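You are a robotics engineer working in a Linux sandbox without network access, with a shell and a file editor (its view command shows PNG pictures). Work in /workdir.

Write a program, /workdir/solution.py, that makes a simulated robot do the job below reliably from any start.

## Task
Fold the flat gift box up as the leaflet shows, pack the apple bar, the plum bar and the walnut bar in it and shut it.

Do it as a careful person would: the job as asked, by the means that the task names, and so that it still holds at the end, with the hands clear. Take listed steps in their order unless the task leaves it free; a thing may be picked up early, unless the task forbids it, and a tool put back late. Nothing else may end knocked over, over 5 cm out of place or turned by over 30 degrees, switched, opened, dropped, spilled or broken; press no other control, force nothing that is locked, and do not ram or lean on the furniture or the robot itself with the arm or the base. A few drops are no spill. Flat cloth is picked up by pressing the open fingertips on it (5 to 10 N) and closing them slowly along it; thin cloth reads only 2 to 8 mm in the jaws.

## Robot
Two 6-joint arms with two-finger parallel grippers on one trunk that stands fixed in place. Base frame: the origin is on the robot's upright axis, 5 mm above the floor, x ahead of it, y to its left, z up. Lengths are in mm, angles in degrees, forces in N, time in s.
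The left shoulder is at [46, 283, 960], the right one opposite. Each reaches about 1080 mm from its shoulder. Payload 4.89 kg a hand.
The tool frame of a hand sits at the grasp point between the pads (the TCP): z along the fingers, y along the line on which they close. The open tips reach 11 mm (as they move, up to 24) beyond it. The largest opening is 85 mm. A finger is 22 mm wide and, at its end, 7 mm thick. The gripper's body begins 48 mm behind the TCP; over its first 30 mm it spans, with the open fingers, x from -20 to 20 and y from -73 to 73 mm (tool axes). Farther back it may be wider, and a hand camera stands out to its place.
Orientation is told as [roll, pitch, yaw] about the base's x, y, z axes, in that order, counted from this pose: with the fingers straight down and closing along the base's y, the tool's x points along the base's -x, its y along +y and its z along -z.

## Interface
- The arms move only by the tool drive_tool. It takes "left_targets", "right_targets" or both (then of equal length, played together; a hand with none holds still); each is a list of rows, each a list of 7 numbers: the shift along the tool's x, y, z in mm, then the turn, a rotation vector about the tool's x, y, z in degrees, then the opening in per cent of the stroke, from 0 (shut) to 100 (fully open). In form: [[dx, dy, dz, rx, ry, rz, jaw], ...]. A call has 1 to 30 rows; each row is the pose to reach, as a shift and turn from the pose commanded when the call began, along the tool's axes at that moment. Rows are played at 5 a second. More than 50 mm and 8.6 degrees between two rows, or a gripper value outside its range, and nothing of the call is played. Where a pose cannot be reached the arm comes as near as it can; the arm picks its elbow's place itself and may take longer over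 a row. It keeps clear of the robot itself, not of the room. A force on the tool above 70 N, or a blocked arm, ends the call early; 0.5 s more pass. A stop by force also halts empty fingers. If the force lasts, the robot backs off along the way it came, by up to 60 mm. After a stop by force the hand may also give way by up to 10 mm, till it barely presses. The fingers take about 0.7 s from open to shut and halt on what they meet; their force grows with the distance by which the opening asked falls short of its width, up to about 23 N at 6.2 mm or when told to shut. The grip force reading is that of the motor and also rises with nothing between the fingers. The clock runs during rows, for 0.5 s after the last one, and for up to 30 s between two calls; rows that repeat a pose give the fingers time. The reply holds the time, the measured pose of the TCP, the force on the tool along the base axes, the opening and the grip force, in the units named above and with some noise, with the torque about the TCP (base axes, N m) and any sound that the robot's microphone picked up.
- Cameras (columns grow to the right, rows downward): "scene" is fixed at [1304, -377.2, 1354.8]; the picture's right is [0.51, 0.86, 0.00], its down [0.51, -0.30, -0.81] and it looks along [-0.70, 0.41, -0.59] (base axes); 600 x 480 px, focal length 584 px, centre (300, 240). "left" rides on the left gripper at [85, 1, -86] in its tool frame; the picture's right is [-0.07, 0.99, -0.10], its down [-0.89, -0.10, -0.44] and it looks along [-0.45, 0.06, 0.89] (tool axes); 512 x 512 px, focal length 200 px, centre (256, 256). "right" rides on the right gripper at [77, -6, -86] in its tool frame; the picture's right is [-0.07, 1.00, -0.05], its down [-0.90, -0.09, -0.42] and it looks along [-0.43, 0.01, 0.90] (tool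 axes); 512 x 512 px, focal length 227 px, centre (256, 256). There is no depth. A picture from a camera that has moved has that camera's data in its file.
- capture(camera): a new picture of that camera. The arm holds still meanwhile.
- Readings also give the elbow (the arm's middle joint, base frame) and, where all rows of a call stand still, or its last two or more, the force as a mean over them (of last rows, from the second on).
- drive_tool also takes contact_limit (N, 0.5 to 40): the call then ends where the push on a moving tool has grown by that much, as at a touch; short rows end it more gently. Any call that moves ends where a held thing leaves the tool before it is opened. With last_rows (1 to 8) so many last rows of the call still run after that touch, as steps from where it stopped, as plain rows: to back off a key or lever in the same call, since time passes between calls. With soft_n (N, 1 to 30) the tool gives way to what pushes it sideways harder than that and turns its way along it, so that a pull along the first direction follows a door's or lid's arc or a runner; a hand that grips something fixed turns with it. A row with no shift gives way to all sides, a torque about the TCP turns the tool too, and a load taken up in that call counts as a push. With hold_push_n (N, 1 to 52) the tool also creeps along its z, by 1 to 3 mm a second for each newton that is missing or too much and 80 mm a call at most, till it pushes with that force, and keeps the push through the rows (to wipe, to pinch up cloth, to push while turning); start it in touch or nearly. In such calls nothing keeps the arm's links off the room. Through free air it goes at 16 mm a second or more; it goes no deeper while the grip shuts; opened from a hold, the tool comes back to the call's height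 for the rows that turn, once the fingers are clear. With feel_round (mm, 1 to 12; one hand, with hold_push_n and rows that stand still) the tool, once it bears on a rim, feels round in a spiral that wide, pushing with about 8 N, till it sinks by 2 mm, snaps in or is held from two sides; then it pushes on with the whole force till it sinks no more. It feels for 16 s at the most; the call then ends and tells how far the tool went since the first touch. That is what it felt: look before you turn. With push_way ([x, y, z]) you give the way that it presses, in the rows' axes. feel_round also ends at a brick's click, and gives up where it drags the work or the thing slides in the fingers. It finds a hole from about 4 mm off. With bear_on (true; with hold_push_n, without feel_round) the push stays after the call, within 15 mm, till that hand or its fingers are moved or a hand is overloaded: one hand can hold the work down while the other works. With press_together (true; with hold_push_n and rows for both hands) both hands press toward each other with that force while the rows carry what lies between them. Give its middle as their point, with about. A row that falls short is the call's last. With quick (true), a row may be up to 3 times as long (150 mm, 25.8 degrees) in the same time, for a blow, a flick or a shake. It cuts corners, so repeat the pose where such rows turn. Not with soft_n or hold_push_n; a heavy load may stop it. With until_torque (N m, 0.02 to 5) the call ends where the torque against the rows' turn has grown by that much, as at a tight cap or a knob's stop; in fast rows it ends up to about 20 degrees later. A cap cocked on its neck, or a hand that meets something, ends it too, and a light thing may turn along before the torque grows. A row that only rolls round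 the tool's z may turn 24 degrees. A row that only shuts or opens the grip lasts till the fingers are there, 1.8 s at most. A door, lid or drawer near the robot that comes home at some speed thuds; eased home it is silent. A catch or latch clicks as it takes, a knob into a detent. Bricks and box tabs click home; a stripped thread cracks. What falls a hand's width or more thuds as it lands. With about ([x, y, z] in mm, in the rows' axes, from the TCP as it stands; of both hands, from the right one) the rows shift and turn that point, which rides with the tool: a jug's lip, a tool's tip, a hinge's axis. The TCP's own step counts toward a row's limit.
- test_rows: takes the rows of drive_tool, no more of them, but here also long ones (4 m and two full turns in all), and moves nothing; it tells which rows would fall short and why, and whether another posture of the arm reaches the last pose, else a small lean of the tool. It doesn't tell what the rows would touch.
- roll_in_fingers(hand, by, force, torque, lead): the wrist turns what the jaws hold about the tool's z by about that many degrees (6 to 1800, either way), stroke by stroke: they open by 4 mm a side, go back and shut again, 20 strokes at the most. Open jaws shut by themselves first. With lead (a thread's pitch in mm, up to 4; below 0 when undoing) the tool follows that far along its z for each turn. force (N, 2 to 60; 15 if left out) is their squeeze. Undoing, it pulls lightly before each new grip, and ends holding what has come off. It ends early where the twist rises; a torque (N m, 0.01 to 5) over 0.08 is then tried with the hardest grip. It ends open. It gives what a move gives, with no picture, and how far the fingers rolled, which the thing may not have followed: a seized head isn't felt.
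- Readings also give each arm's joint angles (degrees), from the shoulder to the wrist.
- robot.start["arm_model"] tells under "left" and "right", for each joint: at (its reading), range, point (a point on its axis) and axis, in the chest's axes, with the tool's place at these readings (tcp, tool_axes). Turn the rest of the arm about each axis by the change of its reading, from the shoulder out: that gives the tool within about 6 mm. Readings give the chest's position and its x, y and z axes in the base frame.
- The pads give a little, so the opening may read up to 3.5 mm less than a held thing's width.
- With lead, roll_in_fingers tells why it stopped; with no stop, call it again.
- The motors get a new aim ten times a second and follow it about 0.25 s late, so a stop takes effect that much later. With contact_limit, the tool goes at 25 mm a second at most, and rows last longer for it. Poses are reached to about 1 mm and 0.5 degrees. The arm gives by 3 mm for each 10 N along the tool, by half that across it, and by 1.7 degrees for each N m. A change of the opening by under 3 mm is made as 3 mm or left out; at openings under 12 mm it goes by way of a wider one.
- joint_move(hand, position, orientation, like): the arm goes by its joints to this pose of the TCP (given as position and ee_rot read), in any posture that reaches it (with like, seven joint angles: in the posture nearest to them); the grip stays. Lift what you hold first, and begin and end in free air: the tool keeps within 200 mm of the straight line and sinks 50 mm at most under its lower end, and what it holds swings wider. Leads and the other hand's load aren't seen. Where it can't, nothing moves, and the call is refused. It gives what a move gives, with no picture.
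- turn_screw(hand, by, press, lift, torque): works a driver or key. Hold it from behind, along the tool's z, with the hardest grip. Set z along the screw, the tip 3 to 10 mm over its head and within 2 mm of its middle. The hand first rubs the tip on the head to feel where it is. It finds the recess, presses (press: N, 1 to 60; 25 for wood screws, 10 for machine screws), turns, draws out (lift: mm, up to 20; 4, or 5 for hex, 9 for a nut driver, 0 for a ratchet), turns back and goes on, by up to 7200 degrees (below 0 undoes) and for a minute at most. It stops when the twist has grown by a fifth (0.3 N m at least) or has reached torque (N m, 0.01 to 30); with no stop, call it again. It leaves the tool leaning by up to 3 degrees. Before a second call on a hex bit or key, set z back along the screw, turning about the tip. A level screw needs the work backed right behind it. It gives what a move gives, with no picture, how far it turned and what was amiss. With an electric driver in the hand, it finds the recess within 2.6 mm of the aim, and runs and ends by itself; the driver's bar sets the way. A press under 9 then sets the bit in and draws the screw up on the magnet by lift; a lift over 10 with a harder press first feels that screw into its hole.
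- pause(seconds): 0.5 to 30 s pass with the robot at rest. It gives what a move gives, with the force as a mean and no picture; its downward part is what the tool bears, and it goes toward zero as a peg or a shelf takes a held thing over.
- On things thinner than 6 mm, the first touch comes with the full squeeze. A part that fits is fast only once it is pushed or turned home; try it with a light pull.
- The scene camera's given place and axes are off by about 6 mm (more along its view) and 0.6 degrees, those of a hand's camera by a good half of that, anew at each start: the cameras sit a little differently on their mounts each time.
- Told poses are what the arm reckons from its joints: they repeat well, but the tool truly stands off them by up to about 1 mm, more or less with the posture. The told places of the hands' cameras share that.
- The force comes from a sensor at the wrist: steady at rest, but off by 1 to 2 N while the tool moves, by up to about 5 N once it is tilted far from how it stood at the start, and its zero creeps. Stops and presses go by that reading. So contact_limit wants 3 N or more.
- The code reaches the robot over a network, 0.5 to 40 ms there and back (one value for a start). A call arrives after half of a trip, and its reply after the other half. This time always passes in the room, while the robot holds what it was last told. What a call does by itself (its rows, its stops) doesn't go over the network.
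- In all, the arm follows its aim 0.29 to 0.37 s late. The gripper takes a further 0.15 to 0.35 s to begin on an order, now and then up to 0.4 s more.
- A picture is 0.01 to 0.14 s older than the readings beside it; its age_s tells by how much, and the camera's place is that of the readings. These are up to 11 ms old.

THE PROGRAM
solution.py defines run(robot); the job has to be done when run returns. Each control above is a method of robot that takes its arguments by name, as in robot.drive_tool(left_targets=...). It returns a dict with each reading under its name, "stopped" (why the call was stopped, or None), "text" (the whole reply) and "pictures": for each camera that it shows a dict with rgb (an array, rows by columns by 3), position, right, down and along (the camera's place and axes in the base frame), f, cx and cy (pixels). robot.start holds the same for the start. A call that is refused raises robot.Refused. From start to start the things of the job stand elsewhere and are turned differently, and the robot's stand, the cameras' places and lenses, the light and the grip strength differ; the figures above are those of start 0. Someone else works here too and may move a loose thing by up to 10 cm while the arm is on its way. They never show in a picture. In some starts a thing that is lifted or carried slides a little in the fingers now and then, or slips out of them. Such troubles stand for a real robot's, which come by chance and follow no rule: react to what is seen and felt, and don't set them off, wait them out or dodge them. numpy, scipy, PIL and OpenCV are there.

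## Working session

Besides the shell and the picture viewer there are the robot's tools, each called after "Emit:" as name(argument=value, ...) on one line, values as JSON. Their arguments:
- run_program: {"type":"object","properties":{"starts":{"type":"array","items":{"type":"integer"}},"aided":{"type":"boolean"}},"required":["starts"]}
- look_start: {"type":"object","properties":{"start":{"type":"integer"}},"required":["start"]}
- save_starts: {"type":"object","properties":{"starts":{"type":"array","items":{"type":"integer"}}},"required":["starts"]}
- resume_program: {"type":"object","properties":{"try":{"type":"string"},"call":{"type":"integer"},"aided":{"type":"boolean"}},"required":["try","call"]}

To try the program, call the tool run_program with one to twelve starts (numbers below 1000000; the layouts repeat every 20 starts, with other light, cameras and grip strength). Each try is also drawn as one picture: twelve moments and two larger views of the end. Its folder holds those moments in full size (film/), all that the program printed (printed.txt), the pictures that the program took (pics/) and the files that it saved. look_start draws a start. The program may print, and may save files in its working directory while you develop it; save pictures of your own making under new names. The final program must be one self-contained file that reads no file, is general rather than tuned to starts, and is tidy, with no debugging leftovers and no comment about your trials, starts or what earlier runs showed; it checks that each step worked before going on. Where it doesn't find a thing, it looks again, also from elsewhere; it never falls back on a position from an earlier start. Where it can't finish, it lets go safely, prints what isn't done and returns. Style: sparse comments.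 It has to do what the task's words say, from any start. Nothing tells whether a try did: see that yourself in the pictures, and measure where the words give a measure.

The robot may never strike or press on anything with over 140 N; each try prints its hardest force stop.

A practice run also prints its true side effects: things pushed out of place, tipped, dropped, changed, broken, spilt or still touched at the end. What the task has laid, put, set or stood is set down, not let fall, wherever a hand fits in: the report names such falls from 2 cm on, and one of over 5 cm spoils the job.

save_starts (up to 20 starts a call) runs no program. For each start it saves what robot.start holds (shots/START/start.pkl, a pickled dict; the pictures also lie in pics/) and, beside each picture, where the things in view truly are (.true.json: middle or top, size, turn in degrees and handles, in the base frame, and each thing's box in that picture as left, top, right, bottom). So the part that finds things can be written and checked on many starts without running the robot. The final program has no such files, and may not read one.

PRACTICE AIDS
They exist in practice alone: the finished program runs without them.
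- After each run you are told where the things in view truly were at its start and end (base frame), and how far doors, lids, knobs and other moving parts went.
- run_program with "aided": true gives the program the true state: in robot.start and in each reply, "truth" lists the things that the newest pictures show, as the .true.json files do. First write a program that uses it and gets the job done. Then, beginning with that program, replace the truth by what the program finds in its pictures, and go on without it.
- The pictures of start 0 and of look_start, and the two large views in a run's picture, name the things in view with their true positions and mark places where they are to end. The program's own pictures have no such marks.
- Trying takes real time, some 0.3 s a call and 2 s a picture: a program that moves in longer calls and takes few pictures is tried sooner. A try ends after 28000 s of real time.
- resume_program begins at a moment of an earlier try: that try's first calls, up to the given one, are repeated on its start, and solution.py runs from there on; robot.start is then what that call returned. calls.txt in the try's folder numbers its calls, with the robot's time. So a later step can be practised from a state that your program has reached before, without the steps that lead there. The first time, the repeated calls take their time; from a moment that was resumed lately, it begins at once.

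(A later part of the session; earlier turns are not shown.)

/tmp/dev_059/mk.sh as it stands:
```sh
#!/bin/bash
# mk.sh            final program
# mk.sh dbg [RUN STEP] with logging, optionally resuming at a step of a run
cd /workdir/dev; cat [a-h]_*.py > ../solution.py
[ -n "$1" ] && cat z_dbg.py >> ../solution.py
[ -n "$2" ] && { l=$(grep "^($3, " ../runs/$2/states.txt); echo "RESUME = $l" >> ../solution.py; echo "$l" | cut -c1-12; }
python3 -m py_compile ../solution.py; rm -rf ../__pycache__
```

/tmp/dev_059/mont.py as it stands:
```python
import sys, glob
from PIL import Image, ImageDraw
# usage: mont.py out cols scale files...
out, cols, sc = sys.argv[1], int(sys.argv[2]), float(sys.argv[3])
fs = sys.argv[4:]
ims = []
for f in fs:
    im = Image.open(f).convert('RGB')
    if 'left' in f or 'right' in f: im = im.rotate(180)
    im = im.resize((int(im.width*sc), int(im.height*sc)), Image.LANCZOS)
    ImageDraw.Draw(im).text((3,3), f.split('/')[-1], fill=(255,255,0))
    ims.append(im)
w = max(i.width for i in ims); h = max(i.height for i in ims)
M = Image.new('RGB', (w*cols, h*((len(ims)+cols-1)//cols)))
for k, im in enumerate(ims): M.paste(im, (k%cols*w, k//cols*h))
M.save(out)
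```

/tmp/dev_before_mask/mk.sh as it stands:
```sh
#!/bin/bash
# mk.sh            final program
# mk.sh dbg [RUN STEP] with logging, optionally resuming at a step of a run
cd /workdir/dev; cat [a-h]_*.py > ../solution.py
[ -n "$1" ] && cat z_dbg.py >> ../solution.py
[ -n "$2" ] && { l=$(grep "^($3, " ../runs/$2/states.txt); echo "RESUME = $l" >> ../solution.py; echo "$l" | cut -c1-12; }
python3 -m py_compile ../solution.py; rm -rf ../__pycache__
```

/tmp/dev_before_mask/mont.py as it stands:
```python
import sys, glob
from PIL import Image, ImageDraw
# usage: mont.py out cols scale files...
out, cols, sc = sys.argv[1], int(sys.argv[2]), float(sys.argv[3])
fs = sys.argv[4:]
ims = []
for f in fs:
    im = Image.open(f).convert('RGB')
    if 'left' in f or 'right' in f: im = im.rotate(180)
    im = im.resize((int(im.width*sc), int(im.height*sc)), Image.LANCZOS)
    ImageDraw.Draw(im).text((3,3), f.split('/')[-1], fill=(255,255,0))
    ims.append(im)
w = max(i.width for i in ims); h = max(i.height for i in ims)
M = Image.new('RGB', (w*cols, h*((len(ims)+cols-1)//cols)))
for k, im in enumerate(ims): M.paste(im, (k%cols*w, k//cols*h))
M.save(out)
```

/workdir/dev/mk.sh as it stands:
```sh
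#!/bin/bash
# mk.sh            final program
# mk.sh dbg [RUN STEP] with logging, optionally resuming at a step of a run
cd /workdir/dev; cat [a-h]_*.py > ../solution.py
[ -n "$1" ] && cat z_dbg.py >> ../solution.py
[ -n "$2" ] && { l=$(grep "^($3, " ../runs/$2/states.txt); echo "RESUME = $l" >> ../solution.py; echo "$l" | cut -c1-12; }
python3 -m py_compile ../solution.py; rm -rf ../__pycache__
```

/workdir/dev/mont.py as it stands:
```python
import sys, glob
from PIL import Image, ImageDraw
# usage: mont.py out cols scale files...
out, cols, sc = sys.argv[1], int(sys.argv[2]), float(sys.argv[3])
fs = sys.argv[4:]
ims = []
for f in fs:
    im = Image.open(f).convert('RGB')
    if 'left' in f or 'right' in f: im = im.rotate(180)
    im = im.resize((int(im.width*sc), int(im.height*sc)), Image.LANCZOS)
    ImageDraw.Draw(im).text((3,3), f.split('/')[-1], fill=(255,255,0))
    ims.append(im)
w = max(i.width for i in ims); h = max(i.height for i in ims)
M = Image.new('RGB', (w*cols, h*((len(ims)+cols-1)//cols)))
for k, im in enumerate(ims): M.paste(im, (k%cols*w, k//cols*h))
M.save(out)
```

View /tmp/m.png

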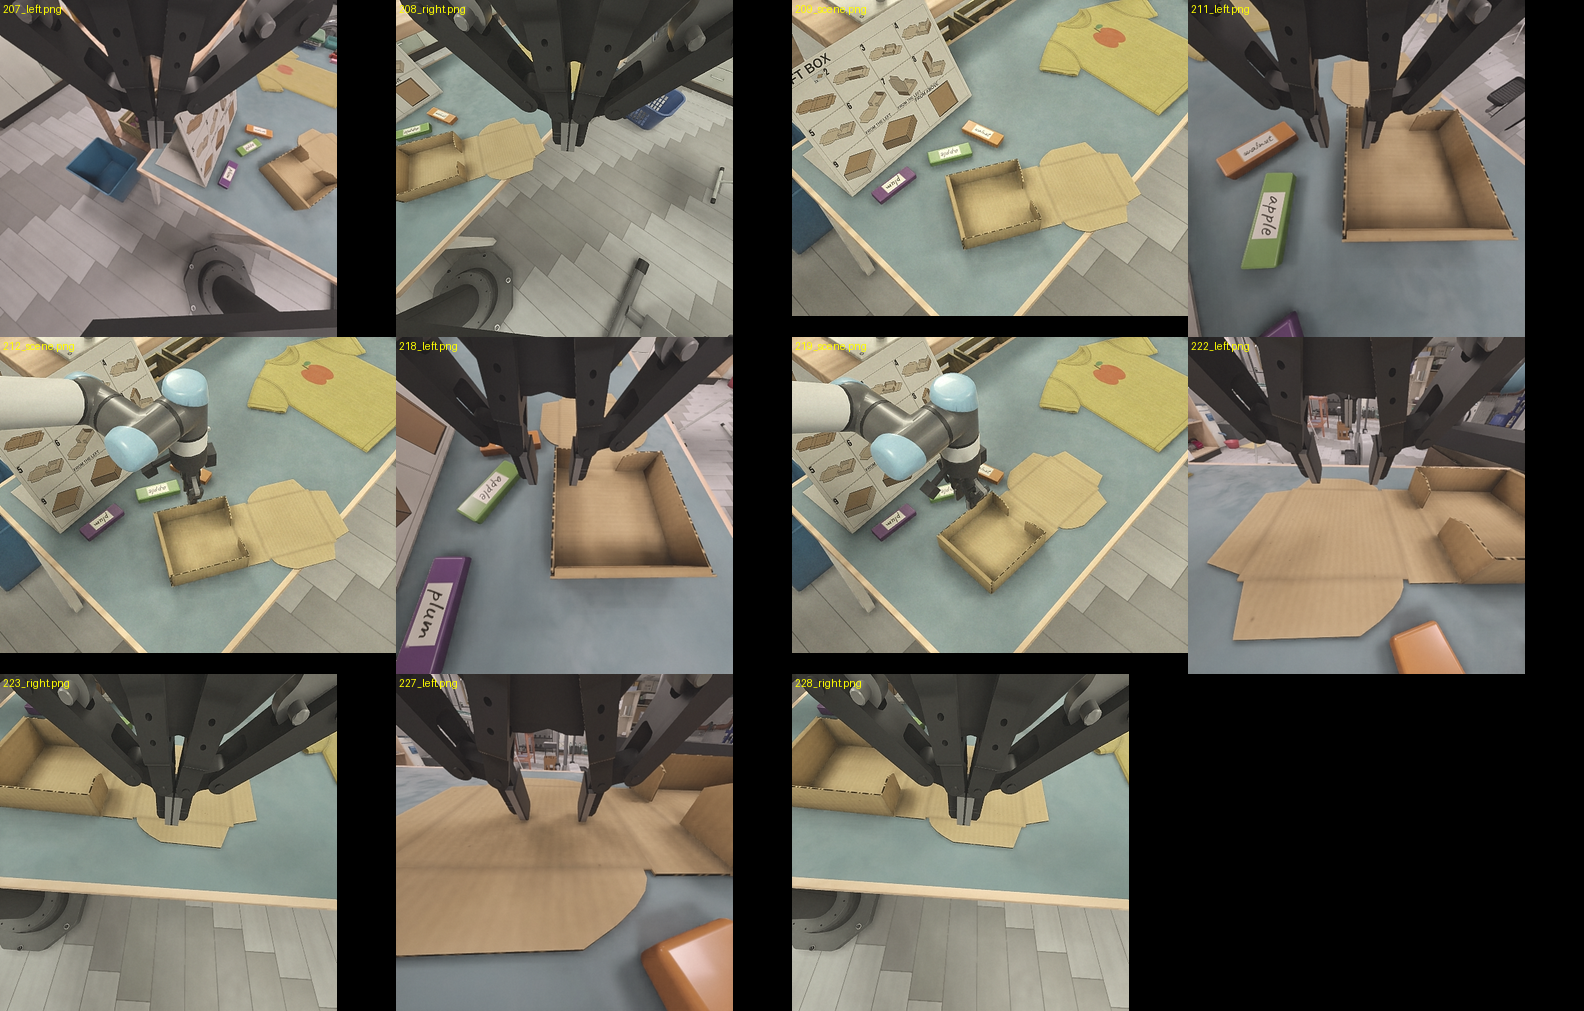

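```bash
cd /workdir; cp solution.py /tmp/solution_080.py; dev/mk.sh dbg; python3 dev/mont.py /tmp/m.png 4 0.66 $(ls runs/080_start545/pics/*.png | tail -54 | head -12)
```

```text
(no output)
```

View /tmp/m.png

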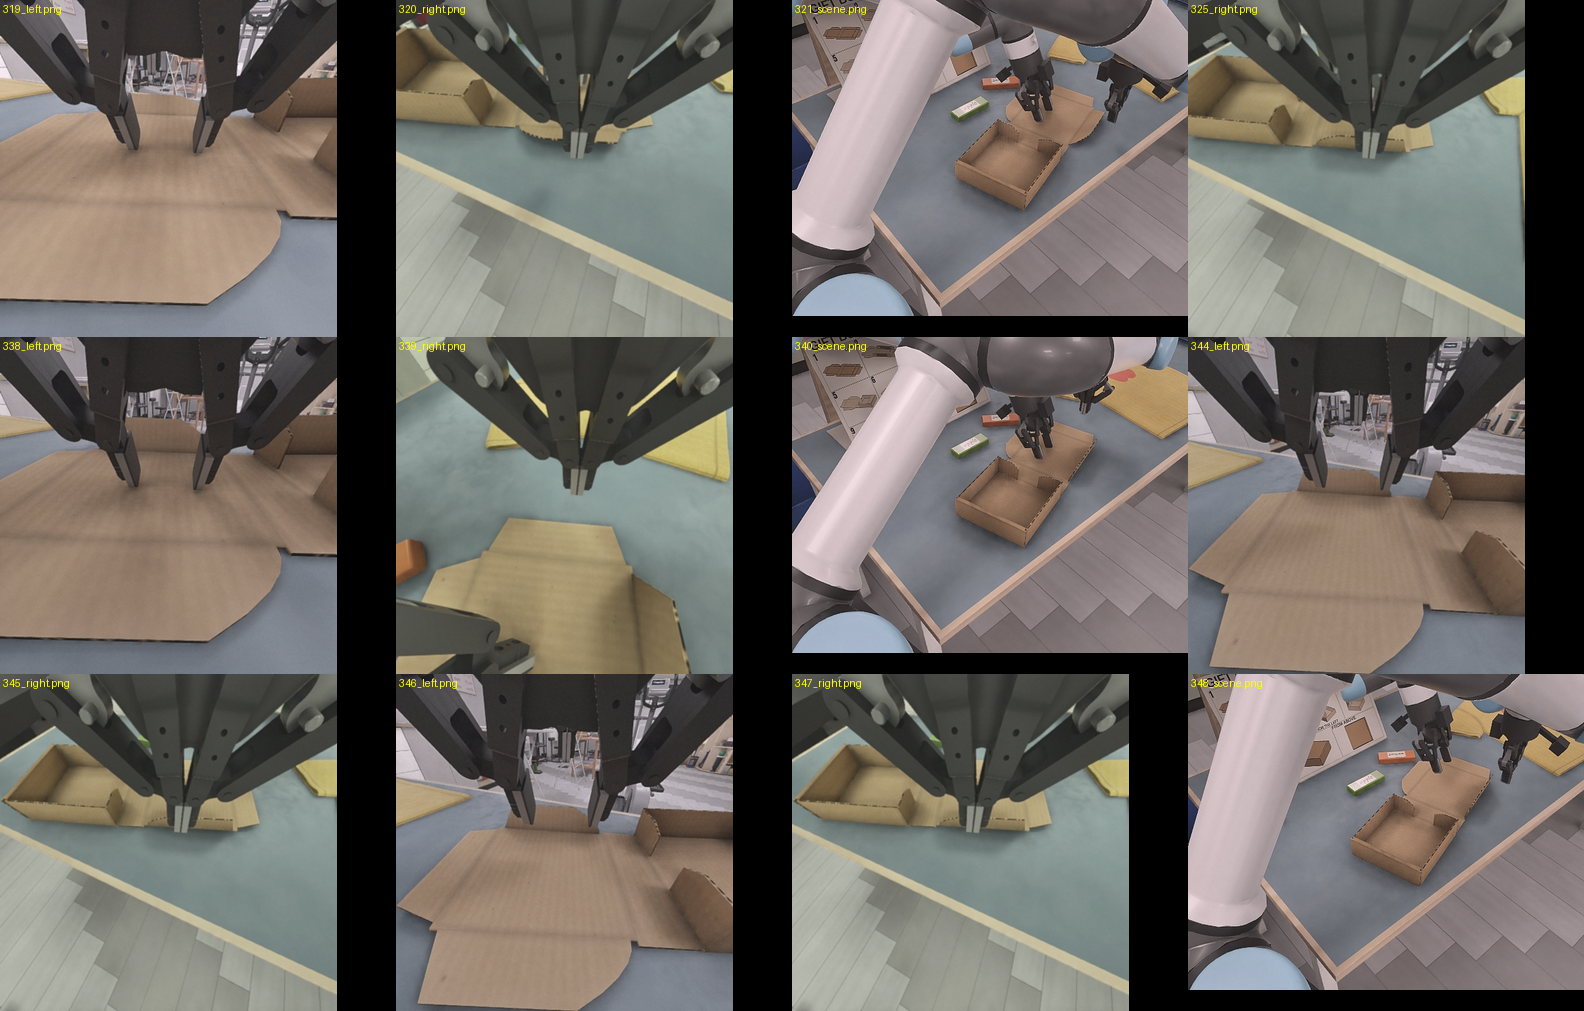

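Emit:
run_program(starts=[5003,545], aided=true)

```text
start 5003: the program ran to its end; ended at 665 s after 375 calls; force stops 0; side effects: none; picture: runs/081_start5003/film.png
truly, at the start (base frame, mm): flat gift box middle [510.0, -74.0, 742.0], turned -153.0 degrees; apple bar middle [639.0, 59.0, 749.0], turned 119.0 degrees; flat gift box inside top [511.0, -76.0, 744.0], turned -153.0 degrees; plum bar middle [526.0, 163.0, 749.0], turned 148.0 degrees; walnut bar middle [720.0, -5.0, 749.0], turned -109.0 degrees; leaflet middle [709.0, 237.0, 874.0], turned -27.0 degrees; flat gift box back wall middle [561.0, -173.0, 742.0], turned to -0.0 degrees (shut 90.0, open 0.0); flat gift box lid middle [608.0, -267.0, 742.0], turned to 0.0 degrees (shut 90.0, open 0.0); flat gift box right back ear middle [466.0, -220.0, 742.0], turned to 0.0 degrees (shut 90.0, open 0.0); flat gift box right lid wing middle [524.0, -313.0, 742.0], turned to 0.0 degrees (shut 90.0, open 0.0); flat gift box left back ear middle [654.0, -125.0, 742.0], turned to 0.0 degrees (shut 90.0, open 0.0); flat gift box left lid wing middle [695.0, -227.0, 742.0], turned to 0.0 degrees (shut 90.0, open 0.0); flat gift box right side middle [416.0, -122.0, 742.0], turned to 0.0 degrees (shut 90.0, open 0.0); flat gift box lid flap middle [654.0, -357.0, 742.0], turned to 0.0 degrees (shut 90.0, open 0.0); flat gift box left side middle [605.0, -27.0, 742.0], turned to 0.0 degrees (shut 90.0, open 0.0); flat gift box left front ear middle [554.0, 74.0, 742.0], turned to -0.0 degrees (shut 90.0, open 0.0)
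truly, at the end (base frame, mm): leaflet middle [709.0, 237.0, 874.0], turned -27.0 degrees
truly, parts that move: flat gift box back wall turns from 90 (shut) to 0 (open) degrees: -0 at the start, -0.7 to 90.6 on the way, 90.2 at the end; flat gift box lid turns from 90 (shut) to 0 (open) degrees: 0 at the start, -1.2 to 90.2 on the way, 90.2 at the end; flat gift box right back ear turns from 90 (shut) to 0 (open) degrees: 0 at the start, -59.2 to 162.2 on the way, 91.6 at the end; flat gift box right lid wing turns from 90 (shut) to 0 (open) degrees: 0 at the start, 0 to 142.8 on the way, 87.9 at the end; flat gift box left back ear turns from 90 (shut) to 0 (open) degrees: 0 at the start, -50.3 to 161 on the way, 92 at the end; flat gift box left lid wing turns from 90 (shut) to 0 (open) degrees: 0 at the start, 0 to 141.1 on the way, 87.8 at the end; flat gift box right side turns from 90 (shut) to 0 (open) degrees: 0 at the start, 0 to 154.8 on the way, 90.3 at the end; flat gift box lid flap turns from 90 (shut) to 0 (open) degrees: 0 at the start, 0 to 135.5 on the way, 90.1 at the end

start 545: the program ran to its end; ended at 814 s after 494 calls; force stops 0; side effects: none; picture: runs/081_start545/film.png
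truly, at the start (base frame, mm): flat gift box middle [480.0, -259.0, 747.0], turned -80.0 degrees; apple bar middle [624.0, -68.0, 754.0], turned -10.0 degrees; flat gift box inside top [482.0, -259.0, 749.0], turned -80.0 degrees; plum bar middle [366.0, 36.0, 754.0], turned -46.0 degrees; walnut bar middle [751.0, -66.0, 754.0], turned 123.0 degrees; leaflet middle [630.0, 150.0, 878.0], turned -8.0 degrees; flat gift box right side middle [498.0, -363.0, 747.0], turned to 0.0 degrees (shut 90.0, open 0.0); flat gift box right back ear middle [607.0, -344.0, 747.0], turned to 0.0 degrees (shut 90.0, open 0.0); flat gift box right front ear middle [387.0, -382.0, 747.0], turned to -0.0 degrees (shut 90.0, open 0.0); flat gift box right lid wing middle [713.0, -316.0, 747.0], turned to 0.0 degrees (shut 90.0, open 0.0); flat gift box back wall middle [590.0, -240.0, 747.0], turned to -0.0 degrees (shut 90.0, open 0.0); flat gift box front wall middle [371.0, -278.0, 747.0], turned to -0.0 degrees (shut 90.0, open 0.0); flat gift box lid middle [694.0, -223.0, 747.0], turned to 0.0 degrees (shut 90.0, open 0.0); flat gift box wall top middle [344.0, -282.0, 747.0], turned to -0.0 degrees (shut 90.0, open 0.0); flat gift box left back ear middle [571.0, -137.0, 747.0], turned to 0.0 degrees (shut 90.0, open 0.0); flat gift box inner wall middle [318.0, -287.0, 747.0], turned to 0.0 degrees (shut 90.0, open 0.0)
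truly, at the end (base frame, mm): flat gift box right lid wing middle [502.0, -336.0, 776.0], turned to 87.9 degrees (shut 90.0, open 0.0); flat gift box right side middle [499.0, -339.0, 771.0], turned to 90.2 degrees (shut 90.0, open 0.0); flat gift box lid middle [536.0, -266.0, 795.0], turned to 90.2 degrees (shut 90.0, open 0.0); flat gift box wall top middle [455.0, -231.0, 795.0], turned to 91.9 degrees (shut 90.0, open 0.0); flat gift box lid flap middle [461.0, -234.0, 775.0], turned to 90.0 degrees (shut 90.0, open 0.0); flat gift box inner wall middle [458.0, -232.0, 771.0], turned to 87.2 degrees (shut 90.0, open 0.0); flat gift box front wall middle [452.0, -229.0, 771.0], turned to 89.4 degrees (shut 90.0, open 0.0); flat gift box back wall middle [611.0, -299.0, 771.0], turned to 90.1 degrees (shut 90.0, open 0.0); leaflet middle [630.0, 150.0, 878.0], turned -8.0 degrees; flat gift box left lid wing middle [564.0, -194.0, 776.0], turned to 87.9 degrees (shut 90.0, open 0.0)
truly, parts that move: flat gift box right side turns from 90 (shut) to 0 (open) degrees: 0 at the start, 0 to 153.7 on the way, 90.2 at the end; flat gift box right back ear turns from 90 (shut) to 0 (open) degrees: 0 at the start, -55.3 to 160.8 on the way, 90.4 at the end; flat gift box right front ear turns from 90 (shut) to 0 (open) degrees: -0 at the start, -55.3 to 153 on the way, 89.6 at the end; flat gift box right lid wing turns from 90 (shut) to 0 (open) degrees: 0 at the start, 0 to 141.5 on the way, 87.9 at the end; flat gift box back wall turns from 90 (shut) to 0 (open) degrees: -0 at the start, -0.1 to 90.5 on the way, 90.1 at the end; flat gift box front wall turns from 90 (shut) to 0 (open) degrees: -0 at the start, -0 to 90.6 on the way, 89.4 at the end; flat gift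 box lid turns from 90 (shut) to 0 (open) degrees: 0 at the start, -1.2 to 90.2 on the way, 90.2 at the end; flat gift box wall top turns from 90 (shut) to 0 (open) degrees: -0 at the start, -0.2 to 93.4 on the way, 91.9 at the end
```

```bash
cd /workdir && ls dev && wc -l dev/[a-h]_*.py && cat dev/mk.sh && cat dev/h_job.py
```

```text
a_core.py
b_blank.py
blocked.py
c_vision.py
d_reach.py
drop.sh
e_motion.py
ends.py
exp.sh
f_poses.py
first.py
g_bench.py
h_job.py
lf.py
lg
mk.sh
mock.py
mont.py
off.py
old
prys.py
rep.py
sm
st
sub.py
top.py
tv.py
vis.py
z_dbg.py
   98 dev/a_core.py
   91 dev/b_blank.py
  326 dev/c_vision.py
   81 dev/d_reach.py
   95 dev/e_motion.py
  144 dev/f_poses.py
  240 dev/g_bench.py
  512 dev/h_job.py
 1587 total
#!/bin/bash
# mk.sh            final program
# mk.sh dbg [RUN STEP] with logging, optionally resuming at a step of a run
cd /workdir/dev; cat [a-h]_*.py > ../solution.py
[ -n "$1" ] && cat z_dbg.py >> ../solution.py
[ -n "$2" ] && { l=$(grep "^($3, " ../runs/$2/states.txt); echo "RESUME = $l" >> ../solution.py; echo "$l" | cut -c1-12; }
python3 -m py_compile ../solution.py; rm -rf ../__pycache__
# ---------------------------------------------------------------- the job

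FINGER_ROOM = 19.0
Grasp = namedtuple("Grasp", "hand point camera tilt put_camera")


class Job(Bench):
    def __init__(self, robot):
        super().__init__(robot)
        self.lead = self.aid = self.carrier = self.pin = None
        self.packed, self.bar_width = [], BAR_WIDTH

    def steps(self):
        return [("finding the box", self.survey),
                ("folding the sides", self.fold_sides),
                ("folding the ears", self.fold_ears),
                ("locking the front wall", self.fold_front),
                ("folding the back wall", self.fold_back),
                ("folding the lid's wings and flap", self.fold_lid),
                *[(f"packing the {name} bar", lambda name=name: self.pack(name)) for name in BAR_HUES],
                ("raising the lid", self.raise_lid),
                ("shutting the lid", self.shut)]

    def hold(self, hand, u, v, gap=45.0, force=40.0):
        """Pin the card to the table with two fingertips."""
        self.pin = u, v, gap
        self.travel(self.other(hand), self.other(hand).watching(v))
        for _ in range(4):
            self.travel(hand, hand.holding(u, v, 75, gap), 70)
            if self.track("left", "right") > 10:
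                continue
            self.go(hand, *[hand.holding(u, v, w, gap) for w in (40, 20, CARD + 3)])
            if self.arms.press(hand.name, -UP, force, 22) > force / 2 and self.track("left", "right", held=True) < 12:
                return
            self.let_go(hand)
        raise Failed("the card would not stay under the holding hand")

    def let_go(self, hand):
        aim = self.arms.aim[hand.name]
        self.arms.go(hand.name, *[moved(aim, UP * up)._replace(gap=aim.gap + 8) for up in (10, 20, 30, 84)])

    def approach(self, hand, crease):
        """A way to a flat panel's edge right at the table, whose height is felt beside the panel or else on it."""
        for out, thick in ((crease.length + 4, 0), (crease.length - 26, CARD)):
            self.go(hand, *[crease.finger(out, thick + up) for up in (12, 2)])
            free = self.arms.force(hand.name)
            if not self.attempt(hand, crease.finger(out, thick - 2.8), step=1.6):
                return [], free
            level = self.box.local(self.arms.tip(hand.name))[2] - thick - 0.4
            felt = (self.arms.force(hand.name) - free)[2] > 2
            if thick or not felt:
                self.go(hand, crease.finger(out, 12), crease.beside(12))
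            if felt:
                break
        high = level + thick / 2
        return [crease.finger(crease.length + out, up) for out, up in ((4, high), (4, high), (-1, high), (-1, level))], free

    def pry(self, hand, panel, crease, force, angle):
        """Lift a flat panel by friction on its edge, so far that it stays off the table."""
        arms, name = self.arms, hand.name
        for push in force * vec(1, 1.15, 1.3, 1.15, 1.3):
            self.travel(hand, crease.beside(40), 70)
            way, free = self.approach(hand, crease)
            lifted, inward = False, -crease.frame.axes[:, 0]
            if way and self.attempt(hand, *way, moved(way[-1], inward * 0.36 * push), step=3):
                arms.press(name, self.box.axes @ inward, push, 4, free)
                slack = (self.box.local(arms.aim[name].pos) - crease.finger(crease.length, 0).pos) @ crease.frame.axes
                arc = [crease.prying(a, slack, push) for a in sweep(4, angle, 4)]
                lifted = self.attempt(hand, *arc, *arc[-1:] * 5, step=10) and np.linalg.norm(free - arms.force(name)) > 2.5
            if not any(self.attempt(hand, crease.finger(crease.length + 12, crease.length)) for _ in range(4)):
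                raise Failed(f"the {name} hand is caught at the table")
            self.folds[panel] = 0.45 * angle * lifted
            self.track(held=True)
            if lifted:
                return
            self.let_go(self.other(hand))
            self.hold(self.other(hand), *self.pin)
        raise Failed("a panel would not lift off the table")

    def stands(self, panel):
        return not self.shows(panel, {panel: 0})

    def free_spot(self, crease_at, most):
        """The spot along a crease where no bar is in the fingers' way."""
        return min(map(crease_at, sorted(sweep(-most, most, 15), key=abs)),
                   key=lambda crease: self.crowding([self.box.place(crease.beside())]))

    def fold_up(self, hand, panel, crease, peak, dwell):
        """Bend a panel well past the angle at which it is to rest."""
        for _ in range(3):
            self.pry(hand, panel, crease, 25, 50)
            self.go(hand, crease.beside(12), crease.beside(2), *map(crease.scooping, sweep(15, 55, 8)),
                    *map(crease.holding, sweep(66, peak, 8)), step=12)
            self.arms.wait(dwell)
            self.go(hand, *map(crease.holding, sweep(peak, peak / 2, 18)), crease.beside(75))
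            self.folds[panel] = 0.56 * peak
            self.look(hand.name)
            if self.stands(panel):
                return
        raise Failed("a panel would not stand")

    def watch(self):
        for hand in self.hands:
            self.travel(hand, hand.watching())
        self.track()

    def place_blank(self):
        """Slide the blank to where both hands can work on it."""
        for tries_left in (3, 2, 1, 0):
            place, self.lead = self.best_place(tray_pairs, square(200, 20), [0], rectangle(-100, 100, -120, 130))
            self.aid = self.other(self.lead)
            if place is self.box or not tries_left:
                return
            self.hold(self.aid, 25, 40, force=12)
            self.arms.shift(self.aid.name, place.origin - self.box.origin, step=8)
            self.box = Frame(place.origin, self.box.yaw)
            self.let_go(self.aid)
            self.watch()

    def fold_sides(self):
        self.place_blank()
        for hand in (self.lead, self.aid):
            self.hold(self.other(hand), 25, 0)
            self.fold_up(hand, ("side", hand.s), self.free_spot(hand.side, 45), 160, 6)
            self.let_go(self.other(hand))

    def bend_ears(self, hand):
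        self.hold(self.other(hand), 25, 0)
        for end, peak in ((1, 163), (-1, 156)):
            self.travel(hand, hand.at_ear(end, -42), 72)
            self.go(hand, *[hand.at_ear(end, a) for a in sweep(-25, peak, 14)], step=15)
            self.arms.wait(3)
            self.go(hand, *[hand.at_ear(end, a) for a in sweep(peak, peak / 2, 25)], hand.at_ear(end, peak / 2, 75))
            self.folds["ear", hand.s, end] = 90
        self.go(hand, *[hand.side().finger(30, up, 12) for up in (75, 34)])
        self.go(hand, *[hand.side().finger(out, 34, 12) for out in (10, 0, 0, 0, 20)], hand.side().beside(75), step=20)
        self.let_go(self.other(hand))

    def fold_ears(self):
        undone = self.aid, self.lead
        for _ in range(3):
            for hand in undone:
                self.bend_ears(hand)
            self.watch()
            undone = [hand for hand in self.hands if not all(self.stands(("ear", hand.s, end)) for end in (1, -1))]
            if not undone:
                return
        raise Failed("an ear would not stay bent")

    def bend_front(self):
        """Raise the front wall, and bend the inner wall over its top."""
        hand = self.lead
        u = min((0, 15, -15, 30, -30), key=lambda u: self.crowding(
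            map(self.box.place, [hand.inner(u).beside(), hand.at_front(124, 4, u=24 + u)])))
        self.pry(hand, "inner", hand.inner(u), 21, 62)
        for _ in range(3):
            self.travel(hand, hand.at_front(124, 30, u=24 + u), 50)
            path = [(124, 4)] + [(91 * cos(a) + 13, 91 * sin(a) - 15) for a in sweep(12, 66, 8)]
            self.go(hand, *[hand.at_front(*p, u=24 + u) for p in path], step=14)
            self.go(hand, *[hand.at_front(84 * cos(a) + 13, 84 * sin(a) - 6) for a in sweep(72, 106, 8)], step=7)
            self.go(hand, *[hand.at_front(*p) for p in ((-19, 70), (-26, 64), (-29, 56), (-28, 49), (-26, 44))], step=3)
            self.arms.wait(3)
            self.go(hand, *[hand.at_front(*p) for p in ((-28, 56), (-20, 72), (0, 84), (25, 92), (60, 100))])
            self.folds.update(front=48, inner=64)
            self.track(held=True)
            if not self.shows("inner", {"front": 0, "inner": 25}):
                return
        raise Failed("the front wall would not stand")

    def clamp_front(self):
        """Push the front wall upright with one finger, and fold the inner wall down against it with the other."""
        arms, hand = self.arms, self.lead
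        for _ in range(3):
            self.go(hand, *[hand.at_front(out, up, 70, 42) for out, up in ((85, 80), (65, 55), (47, 33))])
            self.go(hand, *[hand.at_front(44 * cos(a) + 1, 44 * sin(a) + 1, 70, 42) for a in sweep(48, 90, 10)])
            self.go(hand, hand.at_front(1, 45, 42, 42), step=0.7)
            self.go(hand, hand.at_front(1, 34, 40, 36), hand.at_front(1, 27, 32, 27), step=1.5)
            if arms.measured(hand.name).gap < 38:
                arms.heard = ""
                self.go(hand, *[hand.at_front(1, *p) for p in ((24, 21, 17), (21, 14, 8), (19, 8, 0))], step=2)
                return
            arms.grip(hand.name, 70)
            self.go(hand, hand.at_front(25, 95, 70, 42), hand.at_front(85, 95, 70, 42))
            self.track(held=True)
        raise Failed("the inner wall would not fold down")

    def ease_tabs(self, thickest):
        """Tabs that catch on the base keep the doubled wall thick: pinch it lower down and draw them up."""
        hand = self.lead
        for _ in range(3):
            if self.arms.measured(hand.name).gap > thickest:
                self.go(hand, *[hand.at_front(1, 19, 26)] * 5, *[hand.at_front(1, 19, 8)] * 5)
                self.go(hand, hand.at_front(1, 27, 8), step=0.6)

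    def lock_tabs(self):
        """One hand clamps the doubled wall; the other presses its tabs into the base."""
        arms, hand, aid = self.arms, self.lead, self.aid
        self.let_go(aid)
        self.go(aid, *[aid.holding(58, -EAR_V, w, 0) for w in (85, 70, 60)], step=15)
        free = arms.force(aid.name)
        for force, clamp in ((8, 8), (20, 8), (32, 8), (45, 8), (60, 8), (60, 0)):
            if arms.heard.count("click") < 2:
                if clamp != arms.aim[hand.name].gap:
                    arms.grip(hand.name, clamp)
                arms.press(aid.name, -UP, force, 10, free)
        arms.shift(aid.name, 0.3 * (arms.force(aid.name) - free) * (X + Y) + self.box.axes @ Y)
        arms.grip(hand.name, 30)
        arms.press(aid.name, -UP, 60, 10, free)
        arms.wait(2)
        locked = "click" in arms.heard
        if not locked:
            arms.grip(hand.name, 75)
        arms.shift(aid.name, UP * 50)
        arms.shift(hand.name, UP * (60 if locked else 85))
        return locked

    def fold_front(self):
        self.hold(self.aid, 35, 36, gap=20)
        self.bend_front()
        for thickest in (15, 11, 11):
            self.clamp_front()
            self.ease_tabs(thickest)
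            if self.lock_tabs():
                self.folds.update(dict.fromkeys([("side", 1), ("side", -1), "front", "top", "inner"], 90))
                return self.watch()
            self.hold(self.aid, 35, 36, gap=20)
            self.travel(self.lead, self.lead.at_front(85, 80, 70, 42), 100)
        raise Failed("the tabs did not click home")

    def grasp_pose(self, frame, grasp, camera, up, gap):
        way = grasp.camera @ camera
        point = X * grasp.point * way + UP * (5 + up + 11 * abs(sin(grasp.tilt)))
        return frame.pose(point, lean(camera, grasp.tilt), camera, gap)

    def plan_grasp(self, name):
        def cost(grasp):
            taking = [self.grasp_pose(self.bars[name].frame, grasp, grasp.camera, up, 50) for up in (0, 70)]
            putting = [self.grasp_pose(self.slot(), grasp, grasp.put_camera, 0, 40)]
            pos, rot = stacked(taking + putting)
            rolls = posture(grasp.hand.name, pos, rot).roll
            return (self.strain(grasp.hand.name, pos, rot) + self.crowding(taking[:1], but=name)
                    + grasp.tilt ** 2 + grasp.point ** 2 + np.ptp(rolls) / 4)

        options = product(self.hands, (0, -12, 12), (X, -X), (0, -12, 12, -24, 24), (X, -X))
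        return min((Grasp(*option) for option in options), key=cost)

    def hover(self, name):
        """Bring an open hand over a bar and measure it from there."""
        for attempt, aside in enumerate((0, 0, 50, 0, 90, 50)):
            if name not in self.bars:
                self.look()
                if not any(self.spot_bar(name, views) for views in self.look_around()):
                    break
            grasp, thought = self.plan_grasp(name), self.bars.pop(name).frame
            self.park(self.other(grasp.hand).name)
            above = self.grasp_pose(thought, grasp, grasp.camera, 85, 75)
            self.fly(grasp.hand.name, moved(above, aside * unit(self.box.origin + UP * 20 - thought.origin)))
            bar = self.spot_bar(name, self.look(grasp.hand.name), thought.origin, 210)
            if bar and (bar.whole or attempt > 2):
                off, turned = np.linalg.norm(bar.frame.origin - thought.origin), wrap(bar.frame.yaw - thought.yaw, 180)
                if off < 14 and abs(turned) < 12:
                    return grasp, Frame(bar.frame.origin, thought.yaw + turned)
        raise Failed(f"the {name} bar is not to be seen")

    def take(self, grasp, frame, width):
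        arms, name = self.arms, grasp.hand.name
        *way, down = (self.grasp_pose(frame, grasp, grasp.camera, up, width + 14) for up in (80, 72, 64, 55, 0))
        arms.go(name, *way)
        if not arms.drive({name: [down]}, step=5, contact_limit=6):
            arms.shift(name, UP)
        if self.box.local(arms.tip(name))[2] < 30:
            arms.grip(name, 0)
            if arms.measured(name).gap > 13:
                return True
        arms.grip(name, width + 14)
        arms.shift(name, UP * 80)
        return False

    def carry(self, grasp):
        def over_slot(up):
            return self.grasp_pose(self.slot(), grasp, grasp.put_camera, CARD + up, 0)

        arms, name = self.arms, grasp.hand.name
        self.carrier, self.bar_width = name, float(np.clip(arms.measured(name).gap + 1, 31, 38))
        if arms.drive({name: self.route(name, over_slot(65), 72)}, step=30, carrying=True):
            self.track(name, "scene", held=True)
            if arms.drive({name: [over_slot(65), over_slot(9)]}, step=20, carrying=True):
                arms.drive({name: [over_slot(-0.5)]}, step=3, carrying=True, contact_limit=4)
        self.release()

    def release(self):
        """Set down what is still in the hand."""
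        arms, name = self.arms, self.carrier
        height = arms.tip(name)[2] - self.box.origin[2] - CARD
        if arms.measured(name).gap > 10:
            if height > 12:
                arms.drive({name: [moved(arms.aim[name], -UP * height)]}, step=4, carrying=True, contact_limit=4)
            arms.grip(name, arms.measured(name).gap + 7)
        self.carrier = None
        arms.shift(name, UP * 85)

    def slot(self):
        """Where the next bar is set down, with room for the fingers."""
        room = FINGER_ROOM / 2
        return self.box.sub((0, (-24, room, room + self.bar_width)[len(self.packed)], 0))

    def wall_gap(self, frame, length, width):
        """The room between a rectangle on the table and the standing card."""
        rim = rim_points(folded(self.folds))
        return bar_gap(Bar(frame, length, width, True), self.box.world(rim[rim[:, 2] > 30] * (X + Y))).min()

    def open_spot(self, name, frame):
        """Where to slide a bar that the fingers do not fit round."""
        def cost(shift):
            return (np.linalg.norm(shift) + self.crowding([frame.pose(shift + UP * 5, -UP, X, 55)], but=name)
                    + sum(lack(self.wall_gap(frame.sub(t * shift), BAR_LENGTH, BAR_WIDTH + 80 * t), 3) for t in (0.3, 0.6, 1)))

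        if (np.abs(self.box.local(frame.origin)[:2]) < (SIDE_U, END_V)).all():
            return self.slot().sub((0, 0, 0), 180 * round((frame.yaw - self.box.yaw) / 180))
        return frame.sub(min(square(75, 15), key=cost))

    def slide(self, hand, start, end):
        """Slide a bar with the fingertips on its top."""
        arms, name = self.arms, hand.name
        camera = min((Y, -Y), key=lambda way: self.strain(name, *stacked([f.pose(UP * 20, -UP, way) for f in (start, end)])))
        self.fly(name, start.pose(UP * 90, -UP, camera, 20))
        free = arms.force(name)
        if not arms.drive({name: [start.pose(UP * 10, -UP, camera, 20)]}, step=3, contact_limit=3):
            arms.press(name, -UP, 5.5, 4, free)
            height = start.local(arms.aim[name].pos)[2] - tip_reach(20)
            arms.drive({name: [end.pose(UP * height, -UP, camera, 20)]}, step=5, contact_limit=10)
        arms.shift(name, UP * 75)
        self.track(name, "scene")

    def nudge(self, grasp, frame):
        """Push a bar toward the front wall, out of the next one's way."""
        def behind(v, w):
            return self.box.pose((u, v + self.bar_width / 2 + 13, w), -UP, grasp.put_camera)

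        arms, name = self.arms, grasp.hand.name
        u, start, _ = self.box.local(frame.origin) + Y * 11
        end = self.box.local(self.slot().origin)[1] - self.bar_width - FINGER_ROOM
        arms.go(name, behind(start, 80), behind(start, 42), step=12)
        if arms.drive({name: [behind(start, 8)]}, step=5, contact_limit=6):
            arms.drive({name: [behind(end, 8), behind(end + 5, 8)]}, step=5, contact_limit=8)
        arms.shift(name, UP * 82)
        self.track(name, "scene")

    def in_slot(self, name, hand):
        self.arms.grip(hand.name, 75)
        bar, slot = self.spot_bar(name, self.look(hand.name), self.box.origin + UP * CARD, 300), self.slot()
        return bar and np.linalg.norm(bar.frame.origin - slot.origin) < 16 and abs(wrap(bar.frame.yaw - slot.yaw, 180)) < 20

    def pack(self, name):
        stuck = False
        for _ in range(10):
            grasp, frame = self.hover(name)
            width = min(self.bars.pop(name).width, 38)
            if stuck or self.wall_gap(frame, 55, 80) < 0:
                self.slide(grasp.hand, frame, self.open_spot(name, frame))
                stuck = False
            elif self.take(grasp, frame, width):
                self.carry(grasp)
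            else:
                stuck = True
            if self.in_slot(name, grasp.hand):
                self.packed.append(name)
                frame = self.bars.pop(name).frame
                if len(self.packed) < len(BAR_HUES):
                    self.nudge(grasp, frame)
                return
        raise Failed(f"the {name} bar did not get into the box")

    def drag(self, place):
        """Slide the tray to a place by a side wall."""
        hand = self.easiest(lambda h: self.way_to(place, h.astride(28, 0)))
        self.travel(hand, hand.astride(80, 30))
        self.track(hand.name, "scene")
        self.go(hand, *[hand.astride(w, 30) for w in (70, 45, 28)])
        self.arms.grip(hand.name, 0)
        self.arms.go(hand.name, *self.way_to(place, hand.astride(27, 0)), step=12)
        self.box = place
        self.arms.grip(hand.name, 30)
        self.arms.shift(hand.name, UP * 60)
        self.track(hand.name, "scene")

    def place_tray(self, pairs_of):
        self.park_both()
        self.look()
        for name in BAR_HUES.keys() - self.packed:
            self.spot_bar(name, self.views)
        place, self.lead = self.best_place(pairs_of, square(240, 20), range(-40, 41, 10), rectangle(-70, 70, -100, 240))
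        self.aid = self.other(self.lead)
        if place is not self.box:
            self.drag(place)

    def fold_back(self):
        """Fold the back wall square to the base by tipping the tray up while the lid is pinned."""
        self.place_tray(lid_pairs)
        arms, hand = self.arms, self.lead
        for _ in range(3):
            self.hold(self.aid, 25, 200)
            self.travel(hand, hand.round_side(0, 80, 30))
            self.go(hand, *[hand.round_side(0, w, 30) for w in (60, 40, 28)])
            arms.grip(hand.name, 0)
            self.go(hand, *[hand.round_side(a, 28, 0) for a in sweep(0, 90, 5)])
            arms.wait(2)
            held = arms.measured(hand.name).gap > CARD / 2
            self.go(hand, *[hand.round_side(a, 28, 0) for a in sweep(90, 0, 5)])
            arms.wait(3)
            arms.grip(hand.name, 30)
            self.go(hand, hand.round_side(0, 80, 30))
            if held:
                return
            self.let_go(self.aid)
        raise Failed("the tray slid out of the fingers")

    def fold_lid(self):
        lead, aid = self.lead, self.aid
        self.fold_up(lead, ("wing", lead.s), self.free_spot(lead.wing, 30), 145, 3)
        self.fold_up(lead, "flap", self.free_spot(lead.flap, 30), 140, 3)
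        self.let_go(aid)
        self.hold(lead, 25, 200)
        self.fold_up(aid, ("wing", aid.s), self.free_spot(aid.wing, 30), 145, 3)
        self.let_go(lead)

    def raise_lid(self):
        """Lift the lid off the table by its flap, then push it upright from behind."""
        self.place_tray(shutting_pairs)
        arms, hand, aid = self.arms, self.lead, self.aid
        self.travel(hand, hand.round_flap(0, 75, 50, 5))
        self.travel(aid, aid.on_rim(80))
        self.track("left", "right")
        self.go(aid, aid.on_rim(58))
        arms.press(aid.name, -UP, 18, 14)
        self.go(hand, hand.round_flap(0, 55, 50, 5), hand.round_flap(0, 18, 50, 5), *[hand.round_flap(0, 18, 0)] * 4)
        self.go(hand, *[hand.round_flap(a, 18, 0) for a in sweep(0, 55, 5)])
        arms.wait(3)
        self.go(hand, *[hand.round_flap(a, 18, 0) for a in sweep(55, 24, 8)])
        arms.grip(hand.name, 30)
        self.go(hand, hand.round_flap(24, 80, 30))
        self.travel(hand, moved(hand.behind_lid(9), Y * 12), 170)
        self.go(hand, *[hand.behind_lid(a) for a in sweep(9, 90, 5)])
        self.go(hand, *[hand.over_wing(80 - 22 * t, 55 + 50 * t, t) for t in np.linspace(0, 1, 5)])
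        self.folds.update(back=89, lid=32)

    def tuck_wings(self):
        arms, aid = self.arms, self.aid
        arms.shift(aid.name, UP * 20)
        beside = aid.over_wing(68, 105)
        self.go(aid, *aid.off_rim())
        self.travel(aid, moved(beside, aid.out * 45))
        self.track("left", "right", held=True)
        self.go(aid, beside, aid.over_wing(58, 105))
        self.go_both(lambda hand: [hand.over_wing(58, u) for u in sweep(105, 72, 5)])
        self.go_both(lambda hand: [hand.over_wing(a, 72) for a in sweep(58, 38, 3)])
        self.go_both(lambda hand: [hand.over_wing(a, 72) for a in sweep(38, 18, 3)])
        self.go_both(lambda hand: [hand.over_wing(18, u) for u in (80, 86)])

    def tuck_flap(self):
        hand, aid = self.lead, self.aid
        self.folds.update({"back": 90, "lid": 72, "flap": 80, ("wing", 1): 90, ("wing", -1): 90})
        self.arms.shift(aid.name, UP * 45)
        self.travel(aid, moved(aid.over_flap(18, 25), UP * 45), 0)
        self.track(held=True)
        self.go(aid, aid.over_flap(18, 25), step=15)
        self.travel(hand, hand.behind_back(25, 30), 115)
        self.go(hand, hand.behind_back(0, 30), step=8)
        self.go(aid, aid.over_flap(18, -6), step=5)
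        self.go(aid, *[aid.over_flap(a, -6) for a in sweep(18, 11, 1.5)])
        self.go(aid, aid.over_flap(11, 22), step=8)
        self.go(aid, *[aid.over_flap(a, 22) for a in sweep(11, -0.5, 1.5)])
        self.arms.wait(4)
        self.go(hand, hand.behind_back(20, 30), hand.behind_back(20, 90))
        self.folds = dict.fromkeys(PANELS.keys() - {"base"}, 90)

    def shut(self):
        self.tuck_wings()
        for _ in range(3):
            self.tuck_flap()
            self.travel(self.aid, self.aid.watching())
            self.arms.wait(3)
            self.watch()
            if not self.shows("lid", {"lid": 82}):
                return
        raise Failed("the lid stands ajar")

    def lift_off(self, name):
        arms = self.arms
        if self.carrier == name:
            self.release()
        arms.grip(name, max(arms.aim[name].gap, 20))
        arms.go(name, raised(arms.aim[name], HIGH - 120))

    def stand_clear(self):
        for move, name in product((self.lift_off, self.park), PARKS):
            try:
                move(name)
            except (Failed, self.arms.robot.Refused) as trouble:
                print(f"Could not take the {name} hand clear: {trouble}.")


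def run(robot):
    job = Job(robot)
    steps = job.steps()
    for done, (_, step) in enumerate(steps):
        try:
            step()
        except (Failed, robot.Refused) as trouble:
            print(f"Stopped: {trouble}. Not done: {', '.join(what for what, _ in steps[done:])}.")
            break
    job.stand_clear()
```

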